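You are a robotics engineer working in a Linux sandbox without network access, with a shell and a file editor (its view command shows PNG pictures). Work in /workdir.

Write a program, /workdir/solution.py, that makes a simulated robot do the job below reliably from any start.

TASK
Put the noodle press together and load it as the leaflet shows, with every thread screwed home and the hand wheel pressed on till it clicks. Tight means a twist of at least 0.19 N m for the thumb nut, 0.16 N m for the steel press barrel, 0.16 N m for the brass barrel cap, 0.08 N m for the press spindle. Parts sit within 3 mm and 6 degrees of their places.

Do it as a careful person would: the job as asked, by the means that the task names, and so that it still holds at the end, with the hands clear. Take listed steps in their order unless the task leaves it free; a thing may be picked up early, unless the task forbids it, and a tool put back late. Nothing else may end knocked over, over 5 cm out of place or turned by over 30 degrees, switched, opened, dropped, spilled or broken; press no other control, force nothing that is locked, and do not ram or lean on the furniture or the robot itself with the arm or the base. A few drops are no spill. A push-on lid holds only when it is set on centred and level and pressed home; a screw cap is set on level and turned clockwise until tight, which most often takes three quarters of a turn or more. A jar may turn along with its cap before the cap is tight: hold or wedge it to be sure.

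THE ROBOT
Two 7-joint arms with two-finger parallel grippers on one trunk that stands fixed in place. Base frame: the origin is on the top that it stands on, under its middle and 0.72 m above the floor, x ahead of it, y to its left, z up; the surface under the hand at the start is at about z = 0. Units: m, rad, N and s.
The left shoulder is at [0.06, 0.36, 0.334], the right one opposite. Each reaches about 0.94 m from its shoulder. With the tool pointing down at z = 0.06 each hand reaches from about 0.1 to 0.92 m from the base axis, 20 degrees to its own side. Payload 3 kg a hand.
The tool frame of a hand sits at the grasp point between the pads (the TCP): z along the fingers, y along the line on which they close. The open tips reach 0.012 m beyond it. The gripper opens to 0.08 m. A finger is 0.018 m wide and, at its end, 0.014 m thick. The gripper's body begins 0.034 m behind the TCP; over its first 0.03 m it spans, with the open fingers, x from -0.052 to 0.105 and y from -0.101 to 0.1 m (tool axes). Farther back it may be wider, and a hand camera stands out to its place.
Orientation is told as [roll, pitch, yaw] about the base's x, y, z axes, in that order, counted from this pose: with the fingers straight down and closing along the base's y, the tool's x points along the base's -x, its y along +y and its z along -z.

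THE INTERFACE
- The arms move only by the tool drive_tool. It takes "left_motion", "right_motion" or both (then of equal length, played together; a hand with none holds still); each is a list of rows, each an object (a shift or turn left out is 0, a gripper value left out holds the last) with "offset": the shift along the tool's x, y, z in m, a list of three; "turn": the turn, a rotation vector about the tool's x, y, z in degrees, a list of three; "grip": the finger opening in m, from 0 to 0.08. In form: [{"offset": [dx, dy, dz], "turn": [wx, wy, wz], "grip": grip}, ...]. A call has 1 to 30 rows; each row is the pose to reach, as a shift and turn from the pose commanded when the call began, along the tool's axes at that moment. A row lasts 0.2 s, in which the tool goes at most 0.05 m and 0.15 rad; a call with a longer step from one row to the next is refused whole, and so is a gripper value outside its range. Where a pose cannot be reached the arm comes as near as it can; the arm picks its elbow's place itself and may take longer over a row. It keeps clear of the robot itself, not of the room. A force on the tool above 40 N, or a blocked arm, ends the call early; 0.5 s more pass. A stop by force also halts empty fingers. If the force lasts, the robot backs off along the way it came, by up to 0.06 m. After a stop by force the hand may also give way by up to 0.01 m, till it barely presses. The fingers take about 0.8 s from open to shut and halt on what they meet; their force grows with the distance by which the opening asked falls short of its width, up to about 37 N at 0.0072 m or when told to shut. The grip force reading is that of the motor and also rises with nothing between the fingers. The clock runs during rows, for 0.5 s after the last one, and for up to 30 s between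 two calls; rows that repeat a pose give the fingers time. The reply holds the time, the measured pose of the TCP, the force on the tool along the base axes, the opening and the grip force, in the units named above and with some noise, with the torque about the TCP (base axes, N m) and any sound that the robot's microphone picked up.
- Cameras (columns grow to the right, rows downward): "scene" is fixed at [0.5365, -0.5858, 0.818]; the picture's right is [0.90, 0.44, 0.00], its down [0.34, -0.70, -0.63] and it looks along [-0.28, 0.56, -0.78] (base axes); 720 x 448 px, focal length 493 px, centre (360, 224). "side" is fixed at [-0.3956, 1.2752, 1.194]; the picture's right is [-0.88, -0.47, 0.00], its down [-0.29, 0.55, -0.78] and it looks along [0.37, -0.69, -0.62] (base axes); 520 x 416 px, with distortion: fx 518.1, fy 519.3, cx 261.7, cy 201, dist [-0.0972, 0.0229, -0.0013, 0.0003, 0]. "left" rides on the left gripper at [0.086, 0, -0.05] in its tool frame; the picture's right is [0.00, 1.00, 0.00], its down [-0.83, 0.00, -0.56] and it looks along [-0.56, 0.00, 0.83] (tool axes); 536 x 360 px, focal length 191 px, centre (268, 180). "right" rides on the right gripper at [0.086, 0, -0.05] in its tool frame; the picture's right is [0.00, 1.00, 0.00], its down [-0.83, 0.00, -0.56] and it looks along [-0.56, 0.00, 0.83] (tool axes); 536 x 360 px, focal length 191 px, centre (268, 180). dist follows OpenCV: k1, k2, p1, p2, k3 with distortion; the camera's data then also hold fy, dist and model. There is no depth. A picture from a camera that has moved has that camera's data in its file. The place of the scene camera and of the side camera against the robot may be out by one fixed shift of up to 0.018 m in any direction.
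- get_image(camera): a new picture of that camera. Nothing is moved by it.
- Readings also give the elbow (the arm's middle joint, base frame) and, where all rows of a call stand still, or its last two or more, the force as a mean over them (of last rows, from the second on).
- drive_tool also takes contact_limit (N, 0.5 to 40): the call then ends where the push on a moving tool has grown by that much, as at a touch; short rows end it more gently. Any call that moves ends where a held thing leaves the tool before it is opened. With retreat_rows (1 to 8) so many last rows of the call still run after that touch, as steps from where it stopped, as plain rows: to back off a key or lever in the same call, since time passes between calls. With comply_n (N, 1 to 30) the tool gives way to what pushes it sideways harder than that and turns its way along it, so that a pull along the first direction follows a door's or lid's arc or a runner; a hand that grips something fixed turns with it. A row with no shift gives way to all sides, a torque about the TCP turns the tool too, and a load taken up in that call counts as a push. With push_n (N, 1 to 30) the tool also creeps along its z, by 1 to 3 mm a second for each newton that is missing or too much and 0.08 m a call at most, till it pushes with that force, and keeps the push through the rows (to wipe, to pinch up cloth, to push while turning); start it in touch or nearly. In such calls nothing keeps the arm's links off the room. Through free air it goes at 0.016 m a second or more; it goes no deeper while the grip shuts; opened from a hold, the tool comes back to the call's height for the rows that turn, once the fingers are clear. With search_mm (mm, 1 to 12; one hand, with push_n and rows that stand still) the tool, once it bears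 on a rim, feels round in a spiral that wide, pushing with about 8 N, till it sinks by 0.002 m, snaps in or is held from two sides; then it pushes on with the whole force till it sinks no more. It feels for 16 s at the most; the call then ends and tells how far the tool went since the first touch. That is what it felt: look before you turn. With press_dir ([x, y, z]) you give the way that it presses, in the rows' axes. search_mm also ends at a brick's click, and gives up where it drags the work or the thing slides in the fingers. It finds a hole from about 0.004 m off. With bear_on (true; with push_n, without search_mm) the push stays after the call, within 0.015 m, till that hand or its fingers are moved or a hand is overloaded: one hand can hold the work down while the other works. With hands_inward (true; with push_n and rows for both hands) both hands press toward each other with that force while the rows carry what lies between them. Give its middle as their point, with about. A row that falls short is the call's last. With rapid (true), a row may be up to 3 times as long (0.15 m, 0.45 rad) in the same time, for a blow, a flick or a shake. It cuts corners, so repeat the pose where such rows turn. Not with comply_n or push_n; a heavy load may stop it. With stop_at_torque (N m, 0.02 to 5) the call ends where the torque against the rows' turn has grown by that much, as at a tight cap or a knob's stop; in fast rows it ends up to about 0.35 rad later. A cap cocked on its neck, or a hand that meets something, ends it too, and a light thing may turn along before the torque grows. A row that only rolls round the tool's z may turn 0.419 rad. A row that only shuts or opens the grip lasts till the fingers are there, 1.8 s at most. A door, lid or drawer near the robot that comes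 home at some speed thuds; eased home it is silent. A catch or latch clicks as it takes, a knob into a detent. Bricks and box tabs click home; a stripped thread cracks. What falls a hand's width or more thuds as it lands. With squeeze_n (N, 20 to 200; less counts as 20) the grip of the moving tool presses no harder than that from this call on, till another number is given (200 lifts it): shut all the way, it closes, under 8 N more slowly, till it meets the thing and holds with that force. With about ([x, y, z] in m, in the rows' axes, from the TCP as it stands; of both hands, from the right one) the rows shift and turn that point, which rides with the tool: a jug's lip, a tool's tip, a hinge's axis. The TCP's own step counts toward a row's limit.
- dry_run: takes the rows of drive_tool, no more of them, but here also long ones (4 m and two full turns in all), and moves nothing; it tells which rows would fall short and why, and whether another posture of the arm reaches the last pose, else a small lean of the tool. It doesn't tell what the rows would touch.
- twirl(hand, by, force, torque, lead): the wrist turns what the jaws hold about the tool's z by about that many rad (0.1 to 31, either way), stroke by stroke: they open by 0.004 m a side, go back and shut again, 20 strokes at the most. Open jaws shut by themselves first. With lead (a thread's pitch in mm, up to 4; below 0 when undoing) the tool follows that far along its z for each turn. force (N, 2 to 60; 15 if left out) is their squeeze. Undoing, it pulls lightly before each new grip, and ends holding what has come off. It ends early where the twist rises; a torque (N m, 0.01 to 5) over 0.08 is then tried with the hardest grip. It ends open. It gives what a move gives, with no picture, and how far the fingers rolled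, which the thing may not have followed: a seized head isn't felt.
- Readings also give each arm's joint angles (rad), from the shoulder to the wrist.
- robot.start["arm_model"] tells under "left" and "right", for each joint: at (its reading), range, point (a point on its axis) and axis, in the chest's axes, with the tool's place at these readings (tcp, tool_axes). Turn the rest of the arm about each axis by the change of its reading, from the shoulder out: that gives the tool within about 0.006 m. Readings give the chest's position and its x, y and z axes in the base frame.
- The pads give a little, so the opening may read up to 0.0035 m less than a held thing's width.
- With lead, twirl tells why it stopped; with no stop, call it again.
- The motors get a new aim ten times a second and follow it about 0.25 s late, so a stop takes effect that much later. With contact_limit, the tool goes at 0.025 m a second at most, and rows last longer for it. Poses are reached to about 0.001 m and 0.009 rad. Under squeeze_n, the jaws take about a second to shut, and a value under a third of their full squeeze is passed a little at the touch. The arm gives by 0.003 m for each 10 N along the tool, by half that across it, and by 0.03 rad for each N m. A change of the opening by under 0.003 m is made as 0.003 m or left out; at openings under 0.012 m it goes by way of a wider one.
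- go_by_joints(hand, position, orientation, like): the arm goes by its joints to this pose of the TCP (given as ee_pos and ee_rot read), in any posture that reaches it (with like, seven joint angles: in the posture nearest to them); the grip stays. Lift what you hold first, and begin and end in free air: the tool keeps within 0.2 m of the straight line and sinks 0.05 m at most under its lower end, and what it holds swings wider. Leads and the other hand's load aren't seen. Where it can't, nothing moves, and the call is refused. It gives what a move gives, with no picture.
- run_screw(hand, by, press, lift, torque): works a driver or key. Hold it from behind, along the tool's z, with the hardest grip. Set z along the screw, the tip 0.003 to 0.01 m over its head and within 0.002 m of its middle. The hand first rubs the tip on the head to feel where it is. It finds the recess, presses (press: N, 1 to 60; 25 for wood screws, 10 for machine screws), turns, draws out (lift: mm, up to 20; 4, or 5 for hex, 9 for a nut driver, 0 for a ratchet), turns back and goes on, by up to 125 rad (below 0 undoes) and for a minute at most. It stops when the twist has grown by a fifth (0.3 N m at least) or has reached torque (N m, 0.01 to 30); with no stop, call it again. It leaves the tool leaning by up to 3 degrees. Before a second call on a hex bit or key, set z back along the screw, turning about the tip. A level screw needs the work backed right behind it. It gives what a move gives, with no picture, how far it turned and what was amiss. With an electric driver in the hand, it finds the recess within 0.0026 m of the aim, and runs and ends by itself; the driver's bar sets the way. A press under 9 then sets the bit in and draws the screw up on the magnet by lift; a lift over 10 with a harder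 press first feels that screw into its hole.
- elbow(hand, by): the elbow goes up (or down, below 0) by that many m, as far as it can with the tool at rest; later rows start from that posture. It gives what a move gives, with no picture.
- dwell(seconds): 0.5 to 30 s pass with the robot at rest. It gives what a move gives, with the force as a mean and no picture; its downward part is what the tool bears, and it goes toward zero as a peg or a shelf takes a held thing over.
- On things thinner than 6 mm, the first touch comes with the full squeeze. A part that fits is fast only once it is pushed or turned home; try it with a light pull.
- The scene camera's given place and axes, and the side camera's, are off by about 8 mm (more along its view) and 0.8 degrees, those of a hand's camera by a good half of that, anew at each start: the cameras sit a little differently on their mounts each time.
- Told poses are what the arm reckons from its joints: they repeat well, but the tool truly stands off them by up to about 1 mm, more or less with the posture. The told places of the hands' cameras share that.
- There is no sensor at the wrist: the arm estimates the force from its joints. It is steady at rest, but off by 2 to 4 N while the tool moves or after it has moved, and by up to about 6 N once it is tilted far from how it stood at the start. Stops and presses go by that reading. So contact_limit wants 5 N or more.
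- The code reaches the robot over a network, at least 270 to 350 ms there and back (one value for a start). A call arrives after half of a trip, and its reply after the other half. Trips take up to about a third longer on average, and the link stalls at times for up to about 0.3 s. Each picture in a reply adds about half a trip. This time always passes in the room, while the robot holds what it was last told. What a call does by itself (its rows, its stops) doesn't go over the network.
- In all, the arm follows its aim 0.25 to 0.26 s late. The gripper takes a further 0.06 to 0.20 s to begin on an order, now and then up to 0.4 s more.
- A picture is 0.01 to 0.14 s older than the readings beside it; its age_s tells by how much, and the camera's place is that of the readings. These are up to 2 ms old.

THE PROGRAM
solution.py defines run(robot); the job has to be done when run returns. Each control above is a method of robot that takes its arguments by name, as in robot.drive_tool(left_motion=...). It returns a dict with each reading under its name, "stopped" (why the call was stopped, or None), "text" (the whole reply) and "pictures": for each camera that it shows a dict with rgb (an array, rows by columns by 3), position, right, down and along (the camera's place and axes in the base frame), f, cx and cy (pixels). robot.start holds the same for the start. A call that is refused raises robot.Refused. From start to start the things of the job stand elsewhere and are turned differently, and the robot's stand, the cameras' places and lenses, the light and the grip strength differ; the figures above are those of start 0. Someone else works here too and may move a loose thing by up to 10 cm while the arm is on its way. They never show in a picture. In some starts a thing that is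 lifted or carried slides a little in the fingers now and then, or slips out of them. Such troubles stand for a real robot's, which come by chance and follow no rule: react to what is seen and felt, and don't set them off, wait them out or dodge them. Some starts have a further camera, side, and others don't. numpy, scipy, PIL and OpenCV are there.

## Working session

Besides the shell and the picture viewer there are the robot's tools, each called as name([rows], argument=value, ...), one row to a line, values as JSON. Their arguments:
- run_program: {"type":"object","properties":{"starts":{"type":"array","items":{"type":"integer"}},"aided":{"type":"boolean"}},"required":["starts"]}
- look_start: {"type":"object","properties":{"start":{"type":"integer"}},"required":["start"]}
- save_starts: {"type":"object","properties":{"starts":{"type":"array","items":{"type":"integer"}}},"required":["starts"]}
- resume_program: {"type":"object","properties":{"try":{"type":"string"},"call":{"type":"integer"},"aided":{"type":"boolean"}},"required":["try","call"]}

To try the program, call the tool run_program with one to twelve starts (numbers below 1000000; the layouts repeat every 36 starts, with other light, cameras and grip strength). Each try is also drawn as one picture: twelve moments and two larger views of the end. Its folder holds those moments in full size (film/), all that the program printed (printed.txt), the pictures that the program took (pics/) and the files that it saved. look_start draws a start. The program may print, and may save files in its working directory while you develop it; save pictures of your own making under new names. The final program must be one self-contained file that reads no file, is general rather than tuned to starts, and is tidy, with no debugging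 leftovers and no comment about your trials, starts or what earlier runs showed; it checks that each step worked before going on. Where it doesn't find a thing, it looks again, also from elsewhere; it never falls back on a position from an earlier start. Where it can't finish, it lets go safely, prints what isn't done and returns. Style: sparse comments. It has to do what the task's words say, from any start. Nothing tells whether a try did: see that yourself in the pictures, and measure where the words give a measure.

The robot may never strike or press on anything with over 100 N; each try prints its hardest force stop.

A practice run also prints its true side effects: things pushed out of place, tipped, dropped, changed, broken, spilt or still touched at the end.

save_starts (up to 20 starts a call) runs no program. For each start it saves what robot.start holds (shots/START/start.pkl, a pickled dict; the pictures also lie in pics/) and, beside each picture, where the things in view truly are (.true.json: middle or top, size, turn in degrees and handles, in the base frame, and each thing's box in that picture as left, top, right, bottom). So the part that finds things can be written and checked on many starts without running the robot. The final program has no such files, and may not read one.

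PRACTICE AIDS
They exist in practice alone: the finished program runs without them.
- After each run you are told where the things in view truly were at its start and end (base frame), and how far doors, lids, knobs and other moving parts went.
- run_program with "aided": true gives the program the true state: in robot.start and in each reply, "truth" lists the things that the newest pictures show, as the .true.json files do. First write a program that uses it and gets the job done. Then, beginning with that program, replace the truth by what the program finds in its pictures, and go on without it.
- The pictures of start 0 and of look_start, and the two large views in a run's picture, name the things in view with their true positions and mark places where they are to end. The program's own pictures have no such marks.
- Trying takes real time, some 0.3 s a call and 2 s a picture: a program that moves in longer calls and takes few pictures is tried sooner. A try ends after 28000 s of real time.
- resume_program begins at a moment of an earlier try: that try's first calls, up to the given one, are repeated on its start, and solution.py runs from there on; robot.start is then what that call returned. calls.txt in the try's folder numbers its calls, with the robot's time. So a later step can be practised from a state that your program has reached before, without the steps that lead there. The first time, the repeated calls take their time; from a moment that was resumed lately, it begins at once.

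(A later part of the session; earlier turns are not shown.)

```bash
cd /workdir && cat dev/bench.py
```

```text
CIRCLE = np.arange(24) * np.pi / 12
TABLE = (-0.08, -0.95), (0.7, 0.95)
FLOOR = block([0, 0, 1, 0])
FIXTURES = [prism([[-0.112, -0.03, 0.1], [-0.112, 0.03, 0], [0.052, -0.03, 0], [0.052, 0.03, 0]]),
            prism([[x, y, 0.055] for x in (-0.055, 0.035) for y in (-0.045, 0.045)])]
UNSEEN = [block([0, 0, 1, 0.11]), block([0, 0, 1, 0.25], [-0.819, 0, 0.574, -0.342]), block([-1, 0, 0, -0.78])]
SURVEY = ((-0.9, 0.36, 0.24, 0, 0.45), (-0.1, 0.36, 0.24, 0, 0.45), (0.7, 0.36, 0.24, 0, 0.45), (1.3, 0.36, 0.24, 0, 0.45),
          (1.1, 0.42, 0.24, 3, 0), (0.6, 0.46, 0.26, 3, 0), (-0.2, 0.42, 0.26, 3, 0), (-0.9, 0.42, 0.24, 1.5, 0.2))


class Bench:
    """The robot and what it knows of the table."""

    def __init__(self, robot):
        self.robot, self.last, self.sounds = robot, robot.start, ''
        self.arms = [Arm(self, side) for side in ('left', 'right')]
        self.room, self.things, self.active, self.surveys = UNSEEN, [], None, 0
        self.aim, self.shunned = None, []

    def call(self, name, **arguments):
        try:
            self.last = getattr(self.robot, name)(**arguments)
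        except self.robot.Refused as refusal:
            raise Setback(f'{name} was refused: {refusal}') from None
        self.sounds += ''.join(line for line in self.last['text'].split('\n') if line.startswith('heard'))
        return self.last

    def ask(self, name, **arguments):
        return getattr(self.robot, name)(**arguments)['text']

    def picture(self, arm):
        return self.robot.get_image(camera=arm.side)['pictures'][arm.side]

    def look(self, arm):
        return View(self.picture(arm), arm.lens, arm.mount, arm.opening)

    def named(self, name):
        return next(thing for thing in self.things if thing.name == name)

    def blocks(self, *skipped):
        skipped += tuple(arm.held for arm in self.arms)
        return np.array(self.room + [b for thing in self.things if thing not in skipped for b in thing.blocks()])

    def park(self, arm):
        (p,), (R,) = arm.poses(PARKED)
        for attempt in range(3):
            if np.linalg.norm(arm.p - p) < 0.02 or arm.travel(PARKED, [*self.blocks(), FLOOR]):
                break
            if attempt == 0:
                arm.line(np.r_[arm.p[:2], 0.5], speed=0.12)
            elif attempt == 1 and arm.p[2] > 0.38:
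                arm.untwist(p + 0.2 * UP, R)
            else:
                raise Setback(f'the {arm.side} arm has no way to its rest')
        if abs(arm.q - PARKED).max() > 1 and not arm.held:
            with suppress(Setback):
                arm.untwist(p, R)

    def rank(self, arm, options, blocks, opening, graze=0.0):
        """(cost, posture, poses) for those lists of poses that the arm can go through with the hand clear, or all but at the last."""
        balls, out = hand_balls(opening), []
        for poses in options:
            p, R = (np.array(x) for x in zip(*poses))
            gaps = np.minimum(hand_gap(p, R, blocks, balls), 4 * hand_gap(p, R, [FLOOR], balls[balls[:, 2] < -0.03]) - 0.01)
            q, cost = arm.posture(poses, blocks) if gaps[0] > 0.0005 and gaps[-1] > 0.0005 - graze else (None, None)
            if q is not None:
                cost += 3 * max(0, 1 - gaps.min() / 0.02) ** 2 + 3000 * max(0, 0.0005 - gaps[-1]) + arm.failures
                cost += sum(hand is arm and np.linalg.norm(at - p[-1]) < 0.02 and angle_between(axes, R[-1]) < 0.4
                            for hand, at, axes in self.shunned)
                out.append((cost, q, poses))
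        return sorted(out, key=lambda option: option[0])

    def choose(self, options, blocks, opening):
        """The arm that suits some options best, with its ranking of them."""
        ranked = {arm: self.rank(arm, options, blocks, opening) for arm in self.arms}
        return min(ranked.items(), key=lambda x: (x[1][0][0] if x[1] else np.inf) + 2 * (x[0] is not self.active))

    def go(self, arm, ranked, grip=None, needed=True):
        """Takes the hand to the first pose of the best option that proves to be in reach; gives that option's poses."""
        for afresh in range(1 + needed) if ranked else ():
            self.park(arm.twin)
            self.active = arm
            if afresh or (abs(arm.q[2]) > 1.8 or abs(arm.q[4]) > 1.7) and not arm.held:
                self.park(arm)
            for _, q, poses in sorted(ranked, key=lambda option: option[0] + 0.15 * abs(option[1] - arm.q).max())[:8]:
                self.aim = arm, *poses[-1]
                if arm.travel(q, [*self.blocks(), FLOOR], poses[1:], grip):
                    return poses
        if needed:
            arm.failures += 2
            raise Setback(f'the {arm.side} arm found no way')

    def sight(self, arm, rolls=1):
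        """Views with the hand rolled round its own axis, and a last one from where it is."""
        p, R, q = arm.p, arm.R, arm.q
        views, sides, balls = [], set(), np.vstack([hand_balls(arm.opening), arm.load])
        for angle in (1.6, -1.6, 1.1, -1.1, 0.7, -0.7):
            Q = q + np.linspace(0, -arm.outward * angle, 9)[:, None] * np.eye(7)[6]
            if len(sides) < rolls and (angle > 0) not in sides and arm.low[6] + 0.2 < Q[-1, 6] < arm.high[6] - 0.2 \
                    and arm.gaps(Q, [], arm.twin.q)[0].min() > 0.015 and hand_gap(*arm.poses(Q), [*self.blocks(), FLOOR], balls).min() > 0.008:
                sides.add(angle > 0)
                if arm.roll(angle):
                    views.append(self.look(arm))
                    arm.roll(-angle)
                else:
                    arm.move(p, R)
        arm.move(p, R)
        return views + [self.look(arm)]

    def survey(self):
        """Views of the whole table from both hands, from other places each time."""
        room, self.room, views = self.room, UNSEEN, []
        try:
            for arm in self.arms:
                self.park(arm.twin)
                shots, self.active = [], arm
                for swing, radius, z, roll, tilt in SURVEY:
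                    way = -arm.outward * swing + 0.3 * np.sin(2 * self.surveys)
                    pose = arm.shoulder * [1, 1, 0] + [radius * np.cos(way), radius * np.sin(way), z], down(way - arm.outward * roll) @ turn(1, tilt)
                    q, _ = arm.posture([pose], self.blocks())
                    if q is not None and arm.travel(q, self.blocks(), grip=0.08):
                        arm.line()
                        shots.append((self.picture(arm), arm.p, arm.R))
                if arm.mount is None:
                    arm.mount, arm.shift, arm.skew = mounting(shots)
                    arm.lens.grey = np.median([shot[0]['rgb'][:240:8, ::8] for shot in shots], axis=(0, 1, 2))
                views += [View(shot[0], arm.lens, arm.mount) for shot in shots]
        finally:
            self.room, self.surveys = room, self.surveys + 1
        return views

    def overlook(self, point):
        """Views of the table round a point, from four sides."""
        views = []
        for way in np.arange(4) * np.pi / 2:
            options = [[(point * [1, 1, 0] + turn(2, way + aside) @ [-reach, 0, z], down(way + aside) @ turn(1, tilt))]
                       for aside in (-0.5, 0, 0.5) for z in (0.24, 0.27) for reach, tilt in ((0.03, 0), (0.1, 0), (0.12, 0.45), (0.2, 0.45))]
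            with suppress(Setback):
                if self.go(self.active, self.rank(self.active, options, self.blocks(), 0.08), 0.08, False):
                    views += self.sight(self.active, 0)
        return views

    def peer(self, point):
        """Views of a point from close by."""
        views = []
        for distance, tilt in ((0.08, 0), (0.1, 0.5), (0.15, 0), (0.15, 0.7)):
            hands = [down(yaw) @ turn(1, tilt) for yaw in CIRCLE[::2]]
            with suppress(Setback):
                if len(views) < 2 and self.go(*self.choose([[(point - distance * R[:, 2], R)] for R in hands], self.blocks(), 0.08), 0.08, False):
                    views += self.sight(self.active, 2)
        return views

    def explore(self):
        """Finds the base plate, the leaflets, the parts and the room that other things take up."""
        for arm in self.arms:
            arm.line(np.r_[min(arm.p[0], 0.58) if arm.p[2] > 0.29 else arm.p[0], arm.p[1], max(arm.p[2], 0.37)])
        for arm in sorted(self.arms, key=lambda arm: -arm.outward * arm.p[1]):
            self.park(arm)
        views, lenses = self.survey(), [arm.lens for arm in self.arms]
        calibrate(views, lenses)
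        chart = Chart(views, *TABLE)
        things = chart.find('base', [])
        if not things:
            raise Setback('the base plate was not found')
        base = things[0]
        leaflets = [x for x in chart.find('leaflet', things, count=6, least=0.55) if 0.27 < x.p[0] < 0.6]
        things += leaflets
        for name in ('rack', 'bridge', 'dish', 'ring', 'cap', 'die', 'nut', 'wheel', 'piston', 'dough', 'barrel', 'spindle'):
            things += chart.find(name, things, LIES[name] if name == 'spindle' else (0,), 1 + (name == 'nut'), base.p)
            if name in ('dish', 'barrel'):
                adjust([x for x in things if x.name != 'leaflet'], views, lenses=lenses)
        things += [leg for rack in things if rack.name == 'rack' for leg in racked(rack, views)[:2]]
        chart = Chart(views, (-0.08, base.p[1] - 0.62), (0.7, base.p[1] + 0.62))
        beyond = [block([0, 0, 1, 0.11], [0, -side, 0, -0.62 - side * base.p[1]]) for side in (-1, 1)]
        wall = block([-1, 0, 0, -max([x.p[0] for x in leaflets] + [0.43]) - 0.235])
        self.things, self.room = things, FIXTURES + beyond + [wall] + chart.clutter(things)

    def tune(self, arm):
        """Measures the camera's place on the hand more finely, from close above the base plate or a large part."""
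        for target in [x for x in self.things if x.name in ('base', 'bridge', 'dish', 'cap') and not arm.lens.tuned]:
            options = [[(target.p + z * UP, down(yaw)) for z in (0.15, 0.075)] for yaw in CIRCLE]
            ranked = [(cost + abs(q[6] + 0.8), q, poses) for cost, q, poses in self.rank(arm, options, self.blocks(), 0.08) if cost < 4]
            views = []
            for pose in self.go(arm, ranked, 0.08, False) or ():
                arm.move(*pose)
                views += self.sight(arm, 2)
            if views:
                near = [x for x in self.things if x.name not in ('leaflet', 'leg', 'spindle') and np.linalg.norm(x.p - target.p) < 0.3]
                adjust(near, views, [x for x in self.things if x.name in ('leaflet', 'leg', 'barrel')], (4, 3, 2, 1.5, 1.5), [arm.lens])
                arm.lens.tuned = True
                return

    def refit(self, thing, views, radius=0.004, tips=False):
        """Corrects a thing's pose from views of it; gives its likeness there."""
        others, turning = nearby(thing, self.things), thing.lying or thing.name in ANGULAR
        if radius:
            thing.free = ON_TABLE if turning else ON_TABLE[:2]
            turns = np.arange(-8, 9) * 0.05 if radius > 0.01 else np.arange(-3, 4) * 0.03
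            search(thing, views, radius, turns if turning else (0,), others)
        free = [np.r_[0.003 * axis, 0, 0, 0] for axis in np.eye(3)[:2]] + [np.r_[0, 0, 0.001 * (len(views) > 1) + 1e-5, 0, 0, 0]]
        free += [np.r_[0, 0, 0, 0.05 * UP]] * bool(turning)
        if thing.lying:
            free += [np.r_[0, 0, 0, 0.03 * unit(np.cross(thing.axis, UP))]]
        elif tips:
            free += [np.r_[0, 0, 0, 0.02 * axis] for axis in np.eye(3)[:2]]
        thing.free = np.array(free)
        adjust([thing], views, others)
        return likeness(thing, views, others)
```

```bash
cd /workdir && wc -l dev/*.py && head -n 270 dev/job.py
```

```text
   210 dev/bench.py
   230 dev/find.py
   135 dev/harness.py
   469 dev/job.py
    88 dev/kin.py
   310 dev/motion.py
    40 dev/shapes.py
   367 dev/vision.py
    43 dev/x1.py
    32 dev/x10.py
    80 dev/x11.py
    50 dev/x2.py
   120 dev/x3.py
    12 dev/x3run.py
    21 dev/x4run.py
   131 dev/x5.py
    37 dev/x5run.py
    29 dev/x6run.py
    15 dev/x7run.py
    28 dev/x8.py
    32 dev/x9.py
  2479 total


# For each part: the height and width at which it is gripped; the heights of its foot above what carries it when it
# first can touch, when it is let go and when it is home; and for a thread its pitch in mm and the twist to give it.
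Part = namedtuple('Part', 'title grip width support entry stop home pitch twist', defaults=(0, 0))
PARTS = {
    'dish': Part('catch dish', 0.024, 0.0065, 'base', 0.0132, 0.01, 0.01),
    'leg': Part('leg', 0.057, 0.014, 'base', 0.03, 0.01, 0.01),
    'bridge': Part('bridge', 0.023, 0.051, 'base', 0.0955, 0.074, 0.074),
    'nut': Part('thumb nut', 0.0145, 0.026, 'bridge', 0.0215, 0.0175, 0.0095, 1.25, 0.28),
    'die': Part('die', 0.0145, 0.044, 'bridge', 0.0195, 0.0175, 0.0095),
    'ring': Part('seal ring', 0.015, 0.0055, 'bridge', 0.0195, 0.0175, 0.0175),
    'barrel': Part('barrel', 0.052, 0.045, 'bridge', 0.0195, 0.0166, 0.012, 1.5, 0.26),
    'dough': Part('dough', 0.034, 0.034, 'barrel', 0.064, 0.045, 0.0065),
    'piston': Part('piston', 0.0265, 0.016, 'barrel', 0.064, 0.052, 0.04),
    'cap': Part('barrel cap', 0.0145, 0.054, 'barrel', 0.064, 0.0583, 0.0542, 1.5, 0.26),
    'spindle': Part('spindle', 0.046, 0.024, 'cap', 0.026, 0.0203, 0.0105, 2.5, 0.13),
    'wheel': Part('hand wheel', 0.0145, 0.053, 'cap', 0.0695, 0.06, 0.0581),
}
STEPS = (('dish', 0), ('leg', -1), ('leg', 1), ('bridge', 0), ('nut', -1), ('nut', 1), ('die', 0), ('ring', 0),
         ('barrel', 0), ('dough', 0), ('piston', 0), ('cap', 0), ('spindle', 0), ('wheel', 0))
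# Parts that are pinched by their wall: its radius and slant. Parts of another width below some height: both of these.
WALLS = {'dish': (0.044, 0.47), 'ring': (0.0198, 0)}
WAISTS = {'spindle': (0.033, 0.0114), 'piston': (0.021, 0.036), 'barrel': (0.035, 0.058)}
SOFT = {'dough': (0.035, 0.032, 0.032)}
TILTS = (0, 0.3, -0.4, 0.5, 0.7, 0.85, 1.0)
CERTAIN, PATIENCE = 0.8, 10


def raised(thing):
    return thing.p[2] > 0.0075 and thing.tilt < 0.55


def tips(R):
    """How far the finger tips reach below the TCP."""
    return abs(R[2]) @ [0.011, 0.02, 0.0135]


def pinch(part, p, R):
    """Where fingers that close at a pose meet a part, in its own axes: the middle, the faces' normal and the width."""
    spec, at, across = PARTS[part.name], (p - part.p) @ part.R, R[:, 1] @ part.R
    if abs(across[2]) > 0.8:
        length = part.shape[-1].high[2]
        return length / 2 * UP, np.sign(across[2]) * UP, length
    across = unit(across * (abs(across) == abs(across).max() if part.name == 'leg' else [1, 1, 0]))
    if part.name in WALLS:
        (radius, slant), side = WALLS[part.name], np.sign(at @ across)
        return side * radius * across + spec.grip * UP, across * np.cos(slant) - side * UP * np.sin(slant), spec.width
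    height, width = WAISTS.get(part.name, (-1, 0))
    return at[2] * UP, across, width if at[2] < height else spec.width


def settled(part, p, R):
    """The place and axes, in the tool's, that a part takes when the fingers close on it."""
    middle, normal, _ = pinch(part, p, R)
    axes = Rotation.from_rotvec(np.cross(R.T @ part.R @ normal, [0, 1, 0])).as_matrix() @ R.T @ part.R
    return R.T @ (part.at(middle) - p) * [1, 0, 1] - axes @ middle, axes


def grasps(part, tilts):
    """The hand's poses round a part, for some tilts about the line on which the fingers close, each with its drawback."""
    spec, step = PARTS[part.name], {'piston': 0.012, 'bridge': 0.0085}.get(part.name, 0)
    heading = np.arctan2(part.axis[1], part.axis[0])
    for tilt in tilts:
        lowest = 0.001 + tips(turn(1, tilt))
        if part.name in WALLS:
            radius, slant = WALLS[part.name]
            for yaw, side, less in product(CIRCLE[::2], (-1, 1), (0, 0.12, 0.32) if slant else (0,)):
                R = part.R @ down(yaw)
                wall = part.at([0, 0, max(spec.grip, lowest)]) + side * R[:, 1] * (radius - 0.009 * less)
                yield wall, lean(side * R[:, 1], slant - less) @ R @ turn(1, tilt), 1.5 * abs(tilt) + 4 * less
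        elif not part.lying:
            inverted = part.axis[2] < 0
            p = part.at([0, 0, 0.008 if inverted else max(spec.grip, lowest + step)])
            for yaw in CIRCLE[::6 if part.name == 'leg' else 1]:
                yield np.r_[p[:2], max(p[2], lowest)], part.R @ turn(1, np.pi * inverted) @ down(yaw) @ turn(1, tilt), 1.5 * abs(tilt)
        else:
            places = (((0.042, 0, 0), (0.048, 0, 2), (0.022, 0, 3), (0.0295, np.pi / 2, 3)) if part.name == 'spindle' else
                      ((0.008 if part.tilt > 2 else 0.026 if part.name in SOFT else max(spec.grip, 0.0175 + step), 0, 0),))
            for (along, across, drawback), flip in product(places, (0, np.pi)):
                p = part.at([0, 0, along])
                yield np.r_[p[:2], max(p[2], lowest + 0.001)], down(heading + across + flip) @ turn(1, tilt), drawback + 0.5 * abs(tilt)


class Job(Bench):
    """Builds the press, one part after another."""

    def __init__(self, robot):
        super().__init__(robot)
        self.done, self.side, self.goal, self.tight, self.fast = [], 0, None, False, False

    def seat(self, part, height):
        """The part as it would stand over its place in the press."""
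        support = self.named(PARTS[part.name].support)
        return Thing(part.name, support.at([self.side * SPAN, 0, height]), turn(2, support.yaw))

    def offset(self, part):
        """How far a part is from its home: sideways and upward."""
        away = part.p - self.seat(part, PARTS[part.name].home).p
        return np.linalg.norm(away[:2]), away[2]

    def placings(self, arm, part, hold, goal):
        """The ranked ways in which a hand with some hold on a part can bring it to a goal.

        A part that the hand cannot hold quite as it is to rest is set down on one edge and left to tip.
        """
        spec, seating, ranked = PARTS[part.name], raised(goal), []
        own = turn(2, -np.arctan2(hold[1][2, 1], hold[1][2, 0]) * goal.lying)
        exact, cloud = goal.R @ own @ hold[1].T, goal.cloud()
        width = pinch(Thing(part.name, *hold), np.zeros(3), np.eye(3))[2]
        slant = np.arccos(min(-exact[2, 2], 1))
        most = 0.33 if part.name == 'dish' else 0 if seating or part.name == 'leg' else 0.24
        for slack in sorted({min(slant, most * f) for f in (0, 0.4, 0.7, 1)}):
            tip = lean(exact[:, 2], slack) if slack else np.eye(3)
            edge = cloud[(cloud @ tip[2]).argmin()]
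            p, R = edge + tip @ (goal.p - exact @ hold[0] - edge), tip @ exact
            drop = 0 if seating else max(tips(R) - p[2], 0)
            if drop < 0.006 and slant - slack < (0.14 if seating and part.name not in ('spindle', 'dish') else 1.05):
                above = spec.entry - spec.stop + 0.03 if seating else 0.04
                yaws = (0,) if goal.lying else CIRCLE[::{'leg': 6, 'bridge': 12}.get(part.name, 1)]
                options = [[(goal.p + turn(2, yaw) @ (p - goal.p) + (z + drop) * UP, turn(2, yaw) @ R) for z in (above, 0.003)] for yaw in yaws]
                ranked += [(cost + 6 * slack + 300 * drop, q, poses) for cost, q, poses in self.rank(arm, options, self.blocks(part), width + PLAY)]
            if ranked and min(x[0] for x in ranked) < 3:
                break
        return ranked

    def takings(self, part, goal, tilts):
        """The cost of the best way to move a part to a goal, the arm for it and its ranked grasps."""
        best, blocks = (np.inf, None, []), self.blocks(part)
        for arm in self.arms:
            onward, ranked = {}, []
            for p, R, drawback in grasps(part, tilts):
                hold = settled(part, p, R)
                kind = tuple(np.round(np.r_[10 * hold[0], hold[1].ravel() if part.name == 'bridge' else hold[1][:, 2]], 2))
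                if onward.get(kind) == np.inf:
                    continue
                for cost, q, poses in self.rank(arm, [[(p + 0.05 * UP, R), (p, R)]], blocks, pinch(part, p, R)[2] + PLAY, 0.003):
                    if kind not in onward:
                        onward[kind] = min([x[0] for x in self.placings(arm, part, hold, goal)], default=np.inf)
                    ranked += [(cost + onward[kind] + drawback, q, poses)] * bool(onward[kind] < np.inf)
            cost = min([x[0] for x in ranked], default=np.inf) + 0.3 * (arm is not self.active)
            best = min(best, (cost, arm, ranked), key=lambda x: x[0])
        return best

    def direct(self, part):
        """As takings, for the way from where a part is straight to its seat."""
        tilts = (0,) if part.tilt < 0.55 else (0.45, 0.6, 0.75) if part.name == 'spindle' else ()
        return self.takings(part, self.seat(part, PARTS[part.name].stop), tilts)

    def spots(self, part, tilt):
        """Free places on the table for a part at some tilt, each with the cost of going on from there."""
        base, out = self.named('base'), []
        points = np.array([(x, y, 0.004) for x in np.arange(0.12, 0.5, 0.02) for y in base.p[1] + np.arange(-0.4, 0.41, 0.02)])
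        room = clearance(self.blocks(part), points[:, None], np.ptp(part.cloud(), axis=0).max() / 2)
        worth = np.minimum(room, 0.045) - 0.1 * np.linalg.norm(points - [0.3, base.p[1] / 3, 0], axis=1)
        worth[(room < 0.012) | (np.linalg.norm(points - part.p, axis=1) < 0.05) & (part is not self.active.held)] = -1
        kept = part.p, part.R
        for _ in range(6):
            if worth.max() > -1:
                point = points[worth.argmax()] * [1, 1, 0]
                worth[np.linalg.norm(points - point, axis=1) < 0.08] = -1
                for yaw in CIRCLE[::3] if 0 < tilt < 180 else CIRCLE[:12:4] if part.name in ANGULAR else (0,):
                    goal = resting(part.name, point, tilt, yaw)
                    part.p, part.R = goal.p, goal.R
                    if tilt == 0 or part.name == 'spindle':
                        out.append((self.direct(part)[0], goal))
                    else:
                        out.append((self.takings(part, resting(part.name, point), (0.85, -0.4, 1.0))[0] + 4 if tilt < 115 else 18, goal))
        part.p, part.R = kept
        return sorted([x for x in out if x[0] < np.inf], key=lambda x: x[0])

    @staticmethod
    def rests(part):
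        """The tilts at which a part may be put down on its way, the nearest to its seat first."""
        side = LIES.get(part.name, (0,))[0]
        return (side,) if part.name == 'spindle' else (0,) if part.tilt < 0.55 else (0, side) if part.tilt < 2 else (side, 180)

    def take(self, part, aside=False):
        """Picks a part up so that it can go to its seat, or else to a better place or rest on the table."""
        self.goal = self.seat(part, PARTS[part.name].stop) if not aside else None
        cost, arm, ranked = (np.inf, None, []) if aside else self.direct(part)
        for tilt in self.rests(part):
            for later, goal in self.spots(part, tilt) if cost > 7 and not (ranked and tilt != self.rests(part)[0]) else ():
                if cost < max(later + 2, 7):
                    break
                way = self.takings(part, goal, TILTS)
                if max(way[0], later) + 2 < cost:
                    (_, arm, ranked), cost, self.goal = way, max(way[0], later) + 2, goal
        if not ranked:
            part.sure = False
            raise Setback('no hand can take it where it lies')
        p, R, moved = self.approach(arm, part, ranked)
        if moved:
            return
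        width = pinch(part, p, R)[2]
        arm.grip(width + PLAY)
        arm.move(p + 0.025 * UP, R)
        if not arm.lower(p, R):
            part.sure = False
            arm.line(arm.p + 0.04 * UP)
            raise Setback('the fingers met something on their way down')
        if self.last['stopped']:
            arm.line(arm.p + 0.001 * UP, R)
        for opening in SOFT.get(part.name, (0,)):
            arm.grip(opening)
        if abs(arm.opening - width + 0.001) > min(0.005, width / 2):
            part.sure = False
            arm.grip(max(arm.opening, width) + PLAY)
            arm.line(arm.p + 0.05 * UP)
            raise Setback('the fingers did not close on it')
        arm.carry(part, *settled(part, arm.p, arm.R))
        arm.move(arm.p + 0.045 * UP, speed=0.08)
        self.feel(arm, self.look(arm))

    def approach(self, arm, part, ranked):
        """Goes above a grasp and measures the part from there; gives the grasp anew, and whether it is much changed."""
        p, R = self.go(arm, ranked, 0.08)[1]
        before, views = Thing(part.name, part.p, part.R), self.sight(arm)
        for radius, least in ((0.006, 0.75), (0.016, 0.5))[int(part.lying):]:
            if self.refit(part, views, radius) > least:
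                angle = np.arctan2(*(part.R @ before.R.T)[1::-1, 0])
                place = part.at((p - before.p) @ before.R) if part.lying else part.p + turn(2, angle) @ (p - before.p)
                return place, turn(2, angle) @ R, np.linalg.norm(place - p) > 0.006 or abs(angle) > 0.15
            part.p, part.R = before.p, before.R
        part.sure = False
        raise Setback('it was not where it had been')

    def feel(self, arm, view):
        """Measures whether the held part has slid or turned in the fingers, or is gone."""
        part, (x, y, z) = arm.held, view.R.T
        part.p, part.R = view.p + view.R @ arm.hold[0], view.R @ arm.hold[1]
        width, fall = pinch(part, view.p, view.R)[2], unit(y * y[2] - UP)
        steps, best = np.arange(-4, 31) * 0.0005, None
        bar = 1.25 * agreement(part, [view], (), steps[2:7, None] * fall).max() + 0.03
        for tip, twist in product(np.arange(-6, 7) * 0.04, np.arange(-4, 5) * 0.015 if part.name == 'bridge' else (0,)):
            change = Rotation.from_rotvec(tip * y + twist * z).as_matrix()
            guess = Thing(part.name, view.p + change @ (part.p - view.p), change @ part.R)
            scores = agreement(guess, [view], (), steps[:, None] * fall) * (0.85 if tip else 1)
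            if scores.max() > bar:
                bar, best = scores.max(), (guess.p + steps[scores.argmax()] * fall, guess.R)
        if best:
            part.p, part.R = best
            part.free = np.array([np.r_[0.001 * fall, 0, 0, 0], np.r_[0, 0, 0, 0.01 * y]])
            adjust([part], [view])
        if part.name == 'bridge':
            part.free = np.array([np.r_[0, 0, 0, 0.01 * z], np.r_[0.0002 * x, 0, 0, 0], np.r_[0.0002 * y, 0, 0, 0]])
            adjust([part], [view])
        arm.carry(part, view.R.T @ (part.p - view.p), view.R.T @ part.R)
        part.free = np.diag([0.002, 0.002, 0.001, 0, 0, 0])[:3]
        adjust([part], [view])
        score = likeness(part, [view])
        if score < 0.55 and (part.name in SOFT or arm.opening < width - min(0.004, 0.6 * width)):
            arm.lose()
        return score

    def deliver(self, arm):
        """Brings the held part to its goal, or else to a free place on the table, and lets go of it there."""
        part, spec = arm.held, PARTS[arm.held.name]
        ranked = self.placings(arm, part, arm.hold, self.goal) if self.goal else []
        for tilt in (0, *LIES.get(part.name, ()))[part.name == 'spindle':]:
            for _, goal in self.spots(part, tilt) if not ranked else ():
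                if not ranked:
                    self.goal, ranked = goal, self.placings(arm, part, arm.hold, goal)
        goal, self.goal = self.goal, None
        p, R = self.go(arm, ranked)[1]
        wanted = Thing(part.name, p - 0.003 * UP + R @ arm.hold[0], R @ arm.hold[1])
        views = self.sight(arm, int(raised(goal) and part.name not in WALLS))
        self.feel(arm, views[-1])
        if raised(goal):
            part.p = part.p + UP
```

```bash
cd /workdir && tail -n +271 dev/job.py
```

```text
            self.refit(self.named(spec.support), views, 0.003)
            seat = self.seat(part, spec.stop)
            wanted.moved(np.r_[seat.p - goal.p, wrap(seat.yaw - goal.yaw) * UP])
        if raised(goal) and part.name != 'dish':
            self.insert(arm, wanted)
        else:
            p, R = arm.bringing(wanted)
            arm.move(p + 0.008 * UP, R, speed=0.06)
            arm.line(p - 0.001 * UP, R, speed=0.01, contact_limit=6)
        if part.name == 'wheel' and raised(goal):
            self.press(arm)
        part.p, part.R = goal.p, goal.R if goal.lying or goal.tilt > 2 else turn(2, wanted.yaw)
        arm.carry(None)
        arm.grip(arm.opening + PLAY)
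        self.inspect(arm, part)

    def insert(self, arm, goal):
        """Lowers the held part into its seat, trying beside the aim where it catches on the rim."""
        spec = PARTS[arm.held.name]
        depth, along = spec.entry - spec.stop, unit(np.cross(arm.R[:, 1], UP))
        rings = (0, (0, 0)), (1, (0, 6, 3, 9)), (1.9, (0, 6, 2, 8, 4, 10)), (2.9, (0, 6))
        for radius, angle in [(r, a) for r, angles in rings for a in angles]:
            p, R = arm.bringing(goal)
            if angle_between(R, arm.R) > 0.15:
                break
            aim = p + radius / 1000 * turn(2, angle * np.pi / 6) @ along
            arm.move(aim + (depth + 0.003) * UP, R, speed=0.06)
            arm.line(aim - 0.001 * UP * (arm.held.name not in SOFT), R, speed=0.01, contact_limit=6)
            if arm.p[2] - p[2] < np.clip(0.003, 0.33 * depth, 0.55 * depth):
                return
            arm.line(np.r_[arm.p[:2], max(p[2] + depth, arm.p[2]) + 0.003], R, speed=0.04)
            self.feel(arm, self.look(arm))
        arm.line(arm.p + 0.03 * UP)
        raise Setback('it would not go in')

    def press(self, arm):
        """Pushes the held wheel down, harder each time, until it clicks."""
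        for force in (14, 22, 30):
            self.fast = 'snap' in self.sounds or 'click' in self.sounds
            if not self.fast:
                arm.play([{}] * 10, push_n=force)
        self.fast = 'snap' in self.sounds or 'click' in self.sounds

    def inspect(self, arm, part):
        """Draws the hand back and measures where the part has come to rest."""
        seated, part.sure = raised(part), False
        arm.line(arm.p - 0.03 * arm.R[:, 2], speed=0.08)
        arm.line(arm.p + (0.06 if part.name == 'dough' else 0.025) * UP, grip=0.03 if part.name == 'dish' else 0.08)
        views = self.sight(arm)
        part.sure = (self.gauge(part, views) if seated else self.refit(part, views, 0.02 if part.lying else 0.008)) > 0.5

    def gauge(self, part, views):
        """Measures how deep a part sits in its seat; gives its likeness there."""
        spec = PARTS[part.name]
        self.refit(self.named(spec.support), views, 0)
        part.p, part.R = self.seat(part, spec.home).p, turn(2, part.yaw)
        heights = np.arange(-0.002, spec.entry - spec.home + 0.003, 0.0005)[:, None] * UP
        part.p = part.p + heights[agreement(part, views, nearby(part, self.things), heights).argmax()]
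        return self.refit(part, views, 0, True)

    def fasten(self, part):
        """Takes a part that sits on its thread or peg from above, and screws or presses it down."""
        spec, above = PARTS[part.name], self.offset(part)[1]
        part.R = turn(2, part.yaw)
        options = [[(p + 0.055 * UP, R), (p + 0.001 * UP, R)] for p, R, _ in grasps(part, (0,))]
        arm, ranked = self.choose(options, self.blocks(part), spec.width + PLAY)
        p, R = part.at([0, 0, spec.grip + 0.001]), arm.R
        if arm is not self.active or R[2, 2] > -0.998 or np.linalg.norm((arm.p - p)[:2]) > 0.01:
            p, R, _ = self.approach(arm, part, ranked)
        R = down(np.arctan2(-R[1, 0], -R[0, 0]))
        arm.move(p + 0.025 * UP, R, grip=spec.width + PLAY, rest=2)
        arm.lower(p, R)
        if part.name == 'wheel':
            arm.grip(0)
            self.press(arm)
            arm.grip(spec.width + PLAY)
            self.fast = self.fast or above < 0.0008
        else:
            turns = float(np.clip(above / spec.pitch * 2000 * np.pi + 6, 6, 31))
            reply = self.call('twirl', hand=arm.side, by=turns, force=15, torque=spec.twist, lead=spec.pitch)
            stopped = 'torque asked for' in (reply['stopped'] or '')
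            # A thread that is tight from the first stroke on gives no rise in the twist.
            self.fast = self.tight and (stopped or above < 0.0015)
            self.tight = stopped or self.fast
        self.inspect(arm, part)

    def seek(self, part, views, low, high):
        """The poses, best first, at which some views show a part: on the table, in the rack or on other things."""
        chart, base = Chart([view.without(self.things) for view in views], low, high), self.named('base')
        found = chart.find(part.name, self.things, (0, *LIES.get(part.name, ())), 3, base.p, 0.35)
        if part.name == 'leg':
            fixed = [x for x in self.things if x.name not in ('leg', 'rack') or x in self.done]
            for rack in Chart(views, low, high).find('rack', fixed, near=base.p):
                self.things = [x for x in self.things if x.name != 'rack'] + [rack]
                found += racked(rack, views)
        if max([x.score for x in found], default=0) < CERTAIN:
            found += chart.askew(part.name, self.things)
        return distinct(found, 0.35)

    def hunt(self, part):
        """Looks for a part at its seat and round the place where it was last known, and then over the whole table."""
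        spec, last, seen = PARTS[part.name], part.middle, []
        seat = self.seat(part, spec.home) if any(x.name == spec.support for x in self.things) else None
        self.things = [x for x in self.things if x is not part]
        if seat and np.linalg.norm((last - seat.p)[:2]) < 0.07:
            views, guess = self.peer(seat.middle + (spec.entry - spec.home) * UP), Thing(part.name, seat.p, seat.R)
            guess.score = self.gauge(guess, views) if views else 0
            heights = {max(spec.entry - spec.home + z, 0) for z in (-1, -0.008, 0, 0.008)}
            seen = [guess] if guess.score > 0.75 else perched(seat, heights, views, nearby(seat, self.things))
        for enough, wide in ((0.7, False), (0.6, True)):
            if not seen or seen[0].score < enough:
                views = self.survey() if wide else self.overlook(last)
                for guess in self.seek(part, views, *(TABLE if wide else (last - 0.22, last + 0.22)))[:3] if views else ():
                    if not seen or seen[0].score < CERTAIN:
                        self.things.append(guess)
                        close = self.peer(guess.middle)
                        self.things.remove(guess)
                        found = self.seek(part, close + facing(guess, views, 2), guess.middle - 0.12, guess.middle + 0.12)
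                        seen = distinct(seen + found, 0)
        if not seen or seen[0].score < 0.5:
            raise Setback('it is nowhere to be seen')
        part.p, part.R, part.sure = seen[0].p, seen[0].R, True
        # Where the rack has been moved, the leg that was found may be the one that was known elsewhere.
        for twin in [x for x in self.things if x.name == part.name and x not in self.done and x.covers(part)]:
            twin.p, twin.sure = last * [1, 1, 0], False
        self.things.append(part)

    def prepare(self):
        """Gets to know the table and the cameras, and moves loose parts off the base plate."""
        for _ in range(PATIENCE):
            try:
                if not self.things:
                    self.explore()
                for arm in self.arms[::-1]:
                    self.tune(arm)
                plate = self.named('base').blocks()
                for part in [x for x in self.things if x.name in PARTS]:
                    for _ in range(4):
                        if self.active.held:
                            self.deliver(self.active)
                        elif not part.sure:
                            self.hunt(part)
                        elif clearance(plate, part.cloud(), 0) < 0.003:
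                            self.take(part, aside=True)
                return
            except Setback as setback:
                print(setback)

    def build(self, name, side):
        """Works at one part until it is home; tells whether it is."""
        spec, self.side, self.sounds, self.shunned = PARTS[name], side, '', []
        self.tight, self.fast, setbacks = False, not spec.pitch and name != 'wheel', 0
        loose = [x for x in self.things if x.name == name and x not in self.done]
        part = min(loose, key=lambda x: self.offset(x)[0] + (not x.sure), default=Thing(name, self.named('base').p))
        part.sure = part.sure and bool(loose)
        for arm in self.arms:
            arm.failures = 0
        for _ in range(40):
            try:
                aside, above = self.offset(part)
                if self.active.held:
                    self.deliver(self.active)
                elif not part.sure:
                    self.hunt(part)
                elif aside < 0.0025 and part.tilt < 0.09 and -0.004 < above < 0.0025 and self.fast:
                    self.done.append(part)
                    return True
                elif aside < 0.0025 and part.tilt < 0.12 and -0.003 < above < spec.stop - spec.home + 0.002 \
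                        and (spec.pitch or name == 'wheel'):
                    self.fasten(part)
                else:
                    self.take(part)
            except Setback as setback:
                print(f'{spec.title}: {setback}')
                setbacks, self.shunned = setbacks + 1, self.shunned + [self.aim] * bool(self.aim)
                if setbacks > PATIENCE:
                    break
        return False

    def finish(self):
        """Sets down whatever is still held and takes both hands away."""
        for arm in sorted(self.arms, key=lambda arm: arm is not self.active):
            for _ in range(3):
                try:
                    if arm.held:
                        self.goal = None
                        self.deliver(arm)
                    self.park(arm)
                except Setback as setback:
                    print(setback)


def run(robot):
    job, steps = Job(robot), list(STEPS)
    job.prepare()
    while job.things and steps and job.build(*steps[0]):
        steps.pop(0)
    job.finish()
    print('not done: ' + ', '.join(PARTS[name].title for name, _ in steps) if steps else 'the press is built and loaded')
```

```bash
cd /workdir && cat tmp/lb.sh tmp/lq.sh; ls runs | tail -20; ls runs/028_start39; tmp/lq.sh 028_start39 255 305 220
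```

```text
#!/bin/sh
# brief log: RUN FROM TO width
awk -v a=$2 -v b=$3 '$1+0>=a && $1+0<=b' runs/$1/log.txt | grep -v "^ *miss\|  travel\|  sight\|  roll\|  grip\|  inspect" | sed 's/stopped in row [0-9]* ([a-z]* hand): the force on the tool changed.*/CONTACT/; s/{.contact_limit.: [0-9]*}//; s/ q  */ /; s/views .*//' | cut -c1-${4:-170}
#!/bin/sh
# log with joints: RUN FROM TO width
grep -v "^ *miss\|  sight\|  grip" runs/$1/log.txt | awk -v a=$2 -v b=$3 '$1+0>=a && $1+0<=b' | sed 's/F \[[^]]*\]//; s/would fall short: row [0-9, ]*//; s/stopped in row [0-9]* ([a-z]* hand): the force on the tool changed.*/CONTACT/; s/ q  */ q/; s/views .*//; s/; the commanded.*//; s/out of reach, approached as far as the arm can//' | cut -c1-${4:-190} | awk '{ if ($3=="dry") {d++; if (d>2) next} else d=0; print}'
025_start8
026_start13
026_start2
026_start26
027_start42
027_start43
027_start44
027_start45
027_start47
027_start52
027_start58
027_start63
027_start67
027_start70
028_start36
028_start37
028_start38
028_start39
028_start40
028_start46
calls.txt
film
film.png
log.txt
pics
printed.txt
solution.py
states.pkl
 255  407.7    travel l [381.2 194.8 270.1] [  0.   0. -29.]  open 79.5 0N q[ 0.1 -0.5  0.4  2.7  0.2  0.9 -0.2]  
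 259  414.5    travel l [391.4 153.5 270.1] [-0.  0. 61.]  open 79.5 0N q[-0.2 -0.5  0.8  2.6  0.5  1.   1.3]  
 263  420.7    travel l [417.5 176.4 270.3] [  0.   0. -65.]  open 79.5 0N q[ 0.1 -0.4  0.3  2.6  0.2  0.9 -0.8]  
 264  426.7    travel l [432.8 194.4 269.4] [   0.   -0. -151.]  open 79.5 0N q[ 0.4 -0.3  0.1  2.6  0.   0.9 -2.2]  
 268  431.8    travel l [455.3 268.2 270.3] [   0.   -0. -119.]  open 79.5 0N q[ 0.2 -0.4  0.1  2.6  0.   0.9 -1.9]  
 270  436.2 seek [('leg p[461.8 202.6   7. ] yaw 87.2 tilt 90.0 TRUE c[466. 246.', '1.01'), ('leg p[415.4 259.4   5. ] yaw 74.5 tilt 0.0 TRUE c[418. 260. ', '0.79'), ('leg p[476.8  54.2   7. ] yaw -102.2 tilt 90.0 TRUE c
 272  436.2    travel l [465.2 235.5  86.7] [  0.   0. -60.]  open 79.5 0N q[ 0.1  0.2  0.1  2.6 -0.1  0.3 -0.7]  
 273  445.7    roll l [465.1 235.4  86.7] [ 0. -0.  3.]  open 79.5 0N q
 275  447.6    roll l [465.4 235.4  86.7] [  0.   0. -60.]  open 79.5 0N q
 277  451.2 seek [('leg p[462.5 202.5   7. ] yaw 87.2 tilt 90.0 TRUE c[466. 246.', '1.04'), ('leg p[415.9 259.2   5. ] yaw 74.5 tilt 0.0 TRUE c[418. 260. ', '0.63'), ('leg p[367.9 148.4   7. ] yaw -179.3 tilt 90.0 TRUE c
 277  451.2 hunted leg p[462.5 202.5   7. ] yaw 87.2 tilt 90.0 TRUE c[466. 246.   7.] foot 0 yaw 83.0 tilt 90
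 277  451.2 TAKE leg p[462.5 202.5   7. ] yaw 87.2 tilt 90.0 TRUE c[466. 246.   7.] foot 0 yaw 83.0 tilt 90 {}
 279  451.2    travel l [457.8 268.2 153.5] [-9. 29. 60.]  open 79.5 0N q[ 0.  -0.   0.1  2.6  0.8  0.8  0.5]  
 280  465.5    travel l [466.1 260.  179.6] [ 0. 41. 88.]  open 79.5 0N q[-0.  -0.   0.   2.6  1.   0.9  0.8]  
 281  467.4    travel l [467.  261.6 104.9] [ 0. 40. 87.]  open 79.5 0N q[0.  0.2 0.  2.6 1.1 0.8 0.6]  stopped in row 4 (left hand): the force on the tool passed its limit at 68 N (the readings are from after the stop)
 282  468.9    travel l [465.9 259.7 142. ] [-1. 40. 87.]  open 79.5 0N q[0.  0.1 0.  2.6 1.1 0.8 0.7]  
 282  470.3 !!! leg the left arm was held up on its way
 282  470.3 TAKE leg p[462.5 202.5   7. ] yaw 87.2 tilt 90.0 TRUE c[466. 246.   7.] foot 0 yaw 83.0 tilt 90 {}
 284  470.3    travel l [465.8 260.5 222.6] [-1. 40. 87.]  open 79.5 0N q[-0.  -0.2  0.   2.6  0.9  0.9  0.9]  
 285  473.9    travel l [465.6 259.5 149.1] [ 0. 40. 87.]  open 79.5 0N q[0.  0.  0.  2.6 1.  0.8 0.7]  
 286  475.4    travel l [467.4 259.7 105.7] [ 1. 40. 88.]  open 79.9 0N q[0.  0.2 0.  2.6 1.1 0.8 0.6]  stopped in row 3 (left hand): the force on the tool passed its limit at 76 N (the readings are from after the stop)
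 287  476.7    travel l [464.2 258.8 147.1] [-0. 40. 87.]  open 79.5 0N q[0.  0.  0.  2.6 1.1 0.8 0.7]  
 287  478.3 !!! leg the left arm was held up on its way
 287  478.3 TAKE leg p[462.5 202.5   7. ] yaw 87.2 tilt 90.0 TRUE c[466. 246.   7.] foot 0 yaw 83.0 tilt 90 {}
 289  478.3    travel l [464.4 259.4 228. ] [-1. 40. 87.]  open 79.5 0N q[-0.  -0.2  0.   2.6  0.9  1.   0.9]  
 290  481.9    travel l [465.7 259.5 148.4] [ 0. 40. 87.]  open 79.5 0N q[0.  0.  0.  2.6 1.  0.8 0.7]  
 291  483.4    travel l [467.  259.7 105.7] [ 1. 40. 87.]  open 79.9 1N q[0.  0.2 0.  2.6 1.1 0.8 0.6]  stopped in row 3 (left hand): the force on the tool passed its limit at 80 N (the readings are from after the stop)
 292  484.7    travel l [464.3 258.8 146.9] [-1. 40. 87.]  open 79.5 0N q[0.  0.  0.  2.6 1.1 0.8 0.7]  
 292  486.3 !!! leg the left arm was held up on its way
 292  486.3 TAKE leg p[462.5 202.5   7. ] yaw 87.2 tilt 90.0 TRUE c[466. 246.   7.] foot 0 yaw 83.0 tilt 90 {}
 294  486.3    travel l [464.6 258.9 227.5] [-1. 40. 87.]  open 79.5 0N q[ 0.  -0.2  0.   2.6  0.9  1.   0.9]  
 295  489.9    travel l [465.9 260.  148.4] [ 0. 40. 87.]  open 79.5 0N q[0.  0.  0.  2.6 1.  0.8 0.7]  
 296  491.3    travel l [468.  259.8 105.7] [ 0. 40. 87.]  open 79.5 0N q[0.  0.2 0.  2.6 1.1 0.8 0.6]  stopped in row 3 (left hand): the force on the tool passed its limit at 98 N (the readings are from after the stop)
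 297  492.9    travel l [464.7 259.5 149.7] [-0. 40. 87.]  open 79.5 0N q[0.  0.  0.  2.6 1.  0.8 0.7]  
 297  494.5 !!! leg the left arm was held up on its way
 297  494.5 TAKE leg p[462.5 202.5   7. ] yaw 87.2 tilt 90.0 TRUE c[466. 246.   7.] foot 0 yaw 83.0 tilt 90 {}
 299  494.5    travel l [464.8 260.4 230.1] [-0. 40. 87.]  open 79.5 0N q[ 0.  -0.2  0.   2.6  0.9  1.   0.9]  
 300  498.0    travel l [466.4 259.2 148.6] [-0. 40. 87.]  open 79.5 0N q[0.  0.  0.  2.6 1.  0.8 0.7]  
 301  499.7    travel l [466.7 260.3 105.3] [ 1. 40. 88.]  open 79.9 0N q[0.  0.2 0.  2.6 1.1 0.8 0.6]  stopped in row 3 (left hand): the force on the tool passed its limit at 97 N (the readings are from after the stop)
 302  501.0    travel l [465.7 259.4 148.2] [-1. 40. 87.]  open 79.5 0N q[0.  0.  0.  2.6 1.1 0.8 0.7]  
 302  502.6 !!! leg the left arm was held up on its way
 302  502.6 === RESULT leg FAILED(5)
 304  502.6    travel l [465.6 259.3 228.1] [-1. 40. 87.]  open 79.5 0N q[ 0.  -0.2  0.   2.6  0.9  1.   0.9]  
 305  504.5    travel l [357.3 698.8 373.2] [-0. -0.  3.]  open 79.5 0N q[-0.4 -0.4 -0.4  2.3 -0.2  1.2 -0.7]  
```

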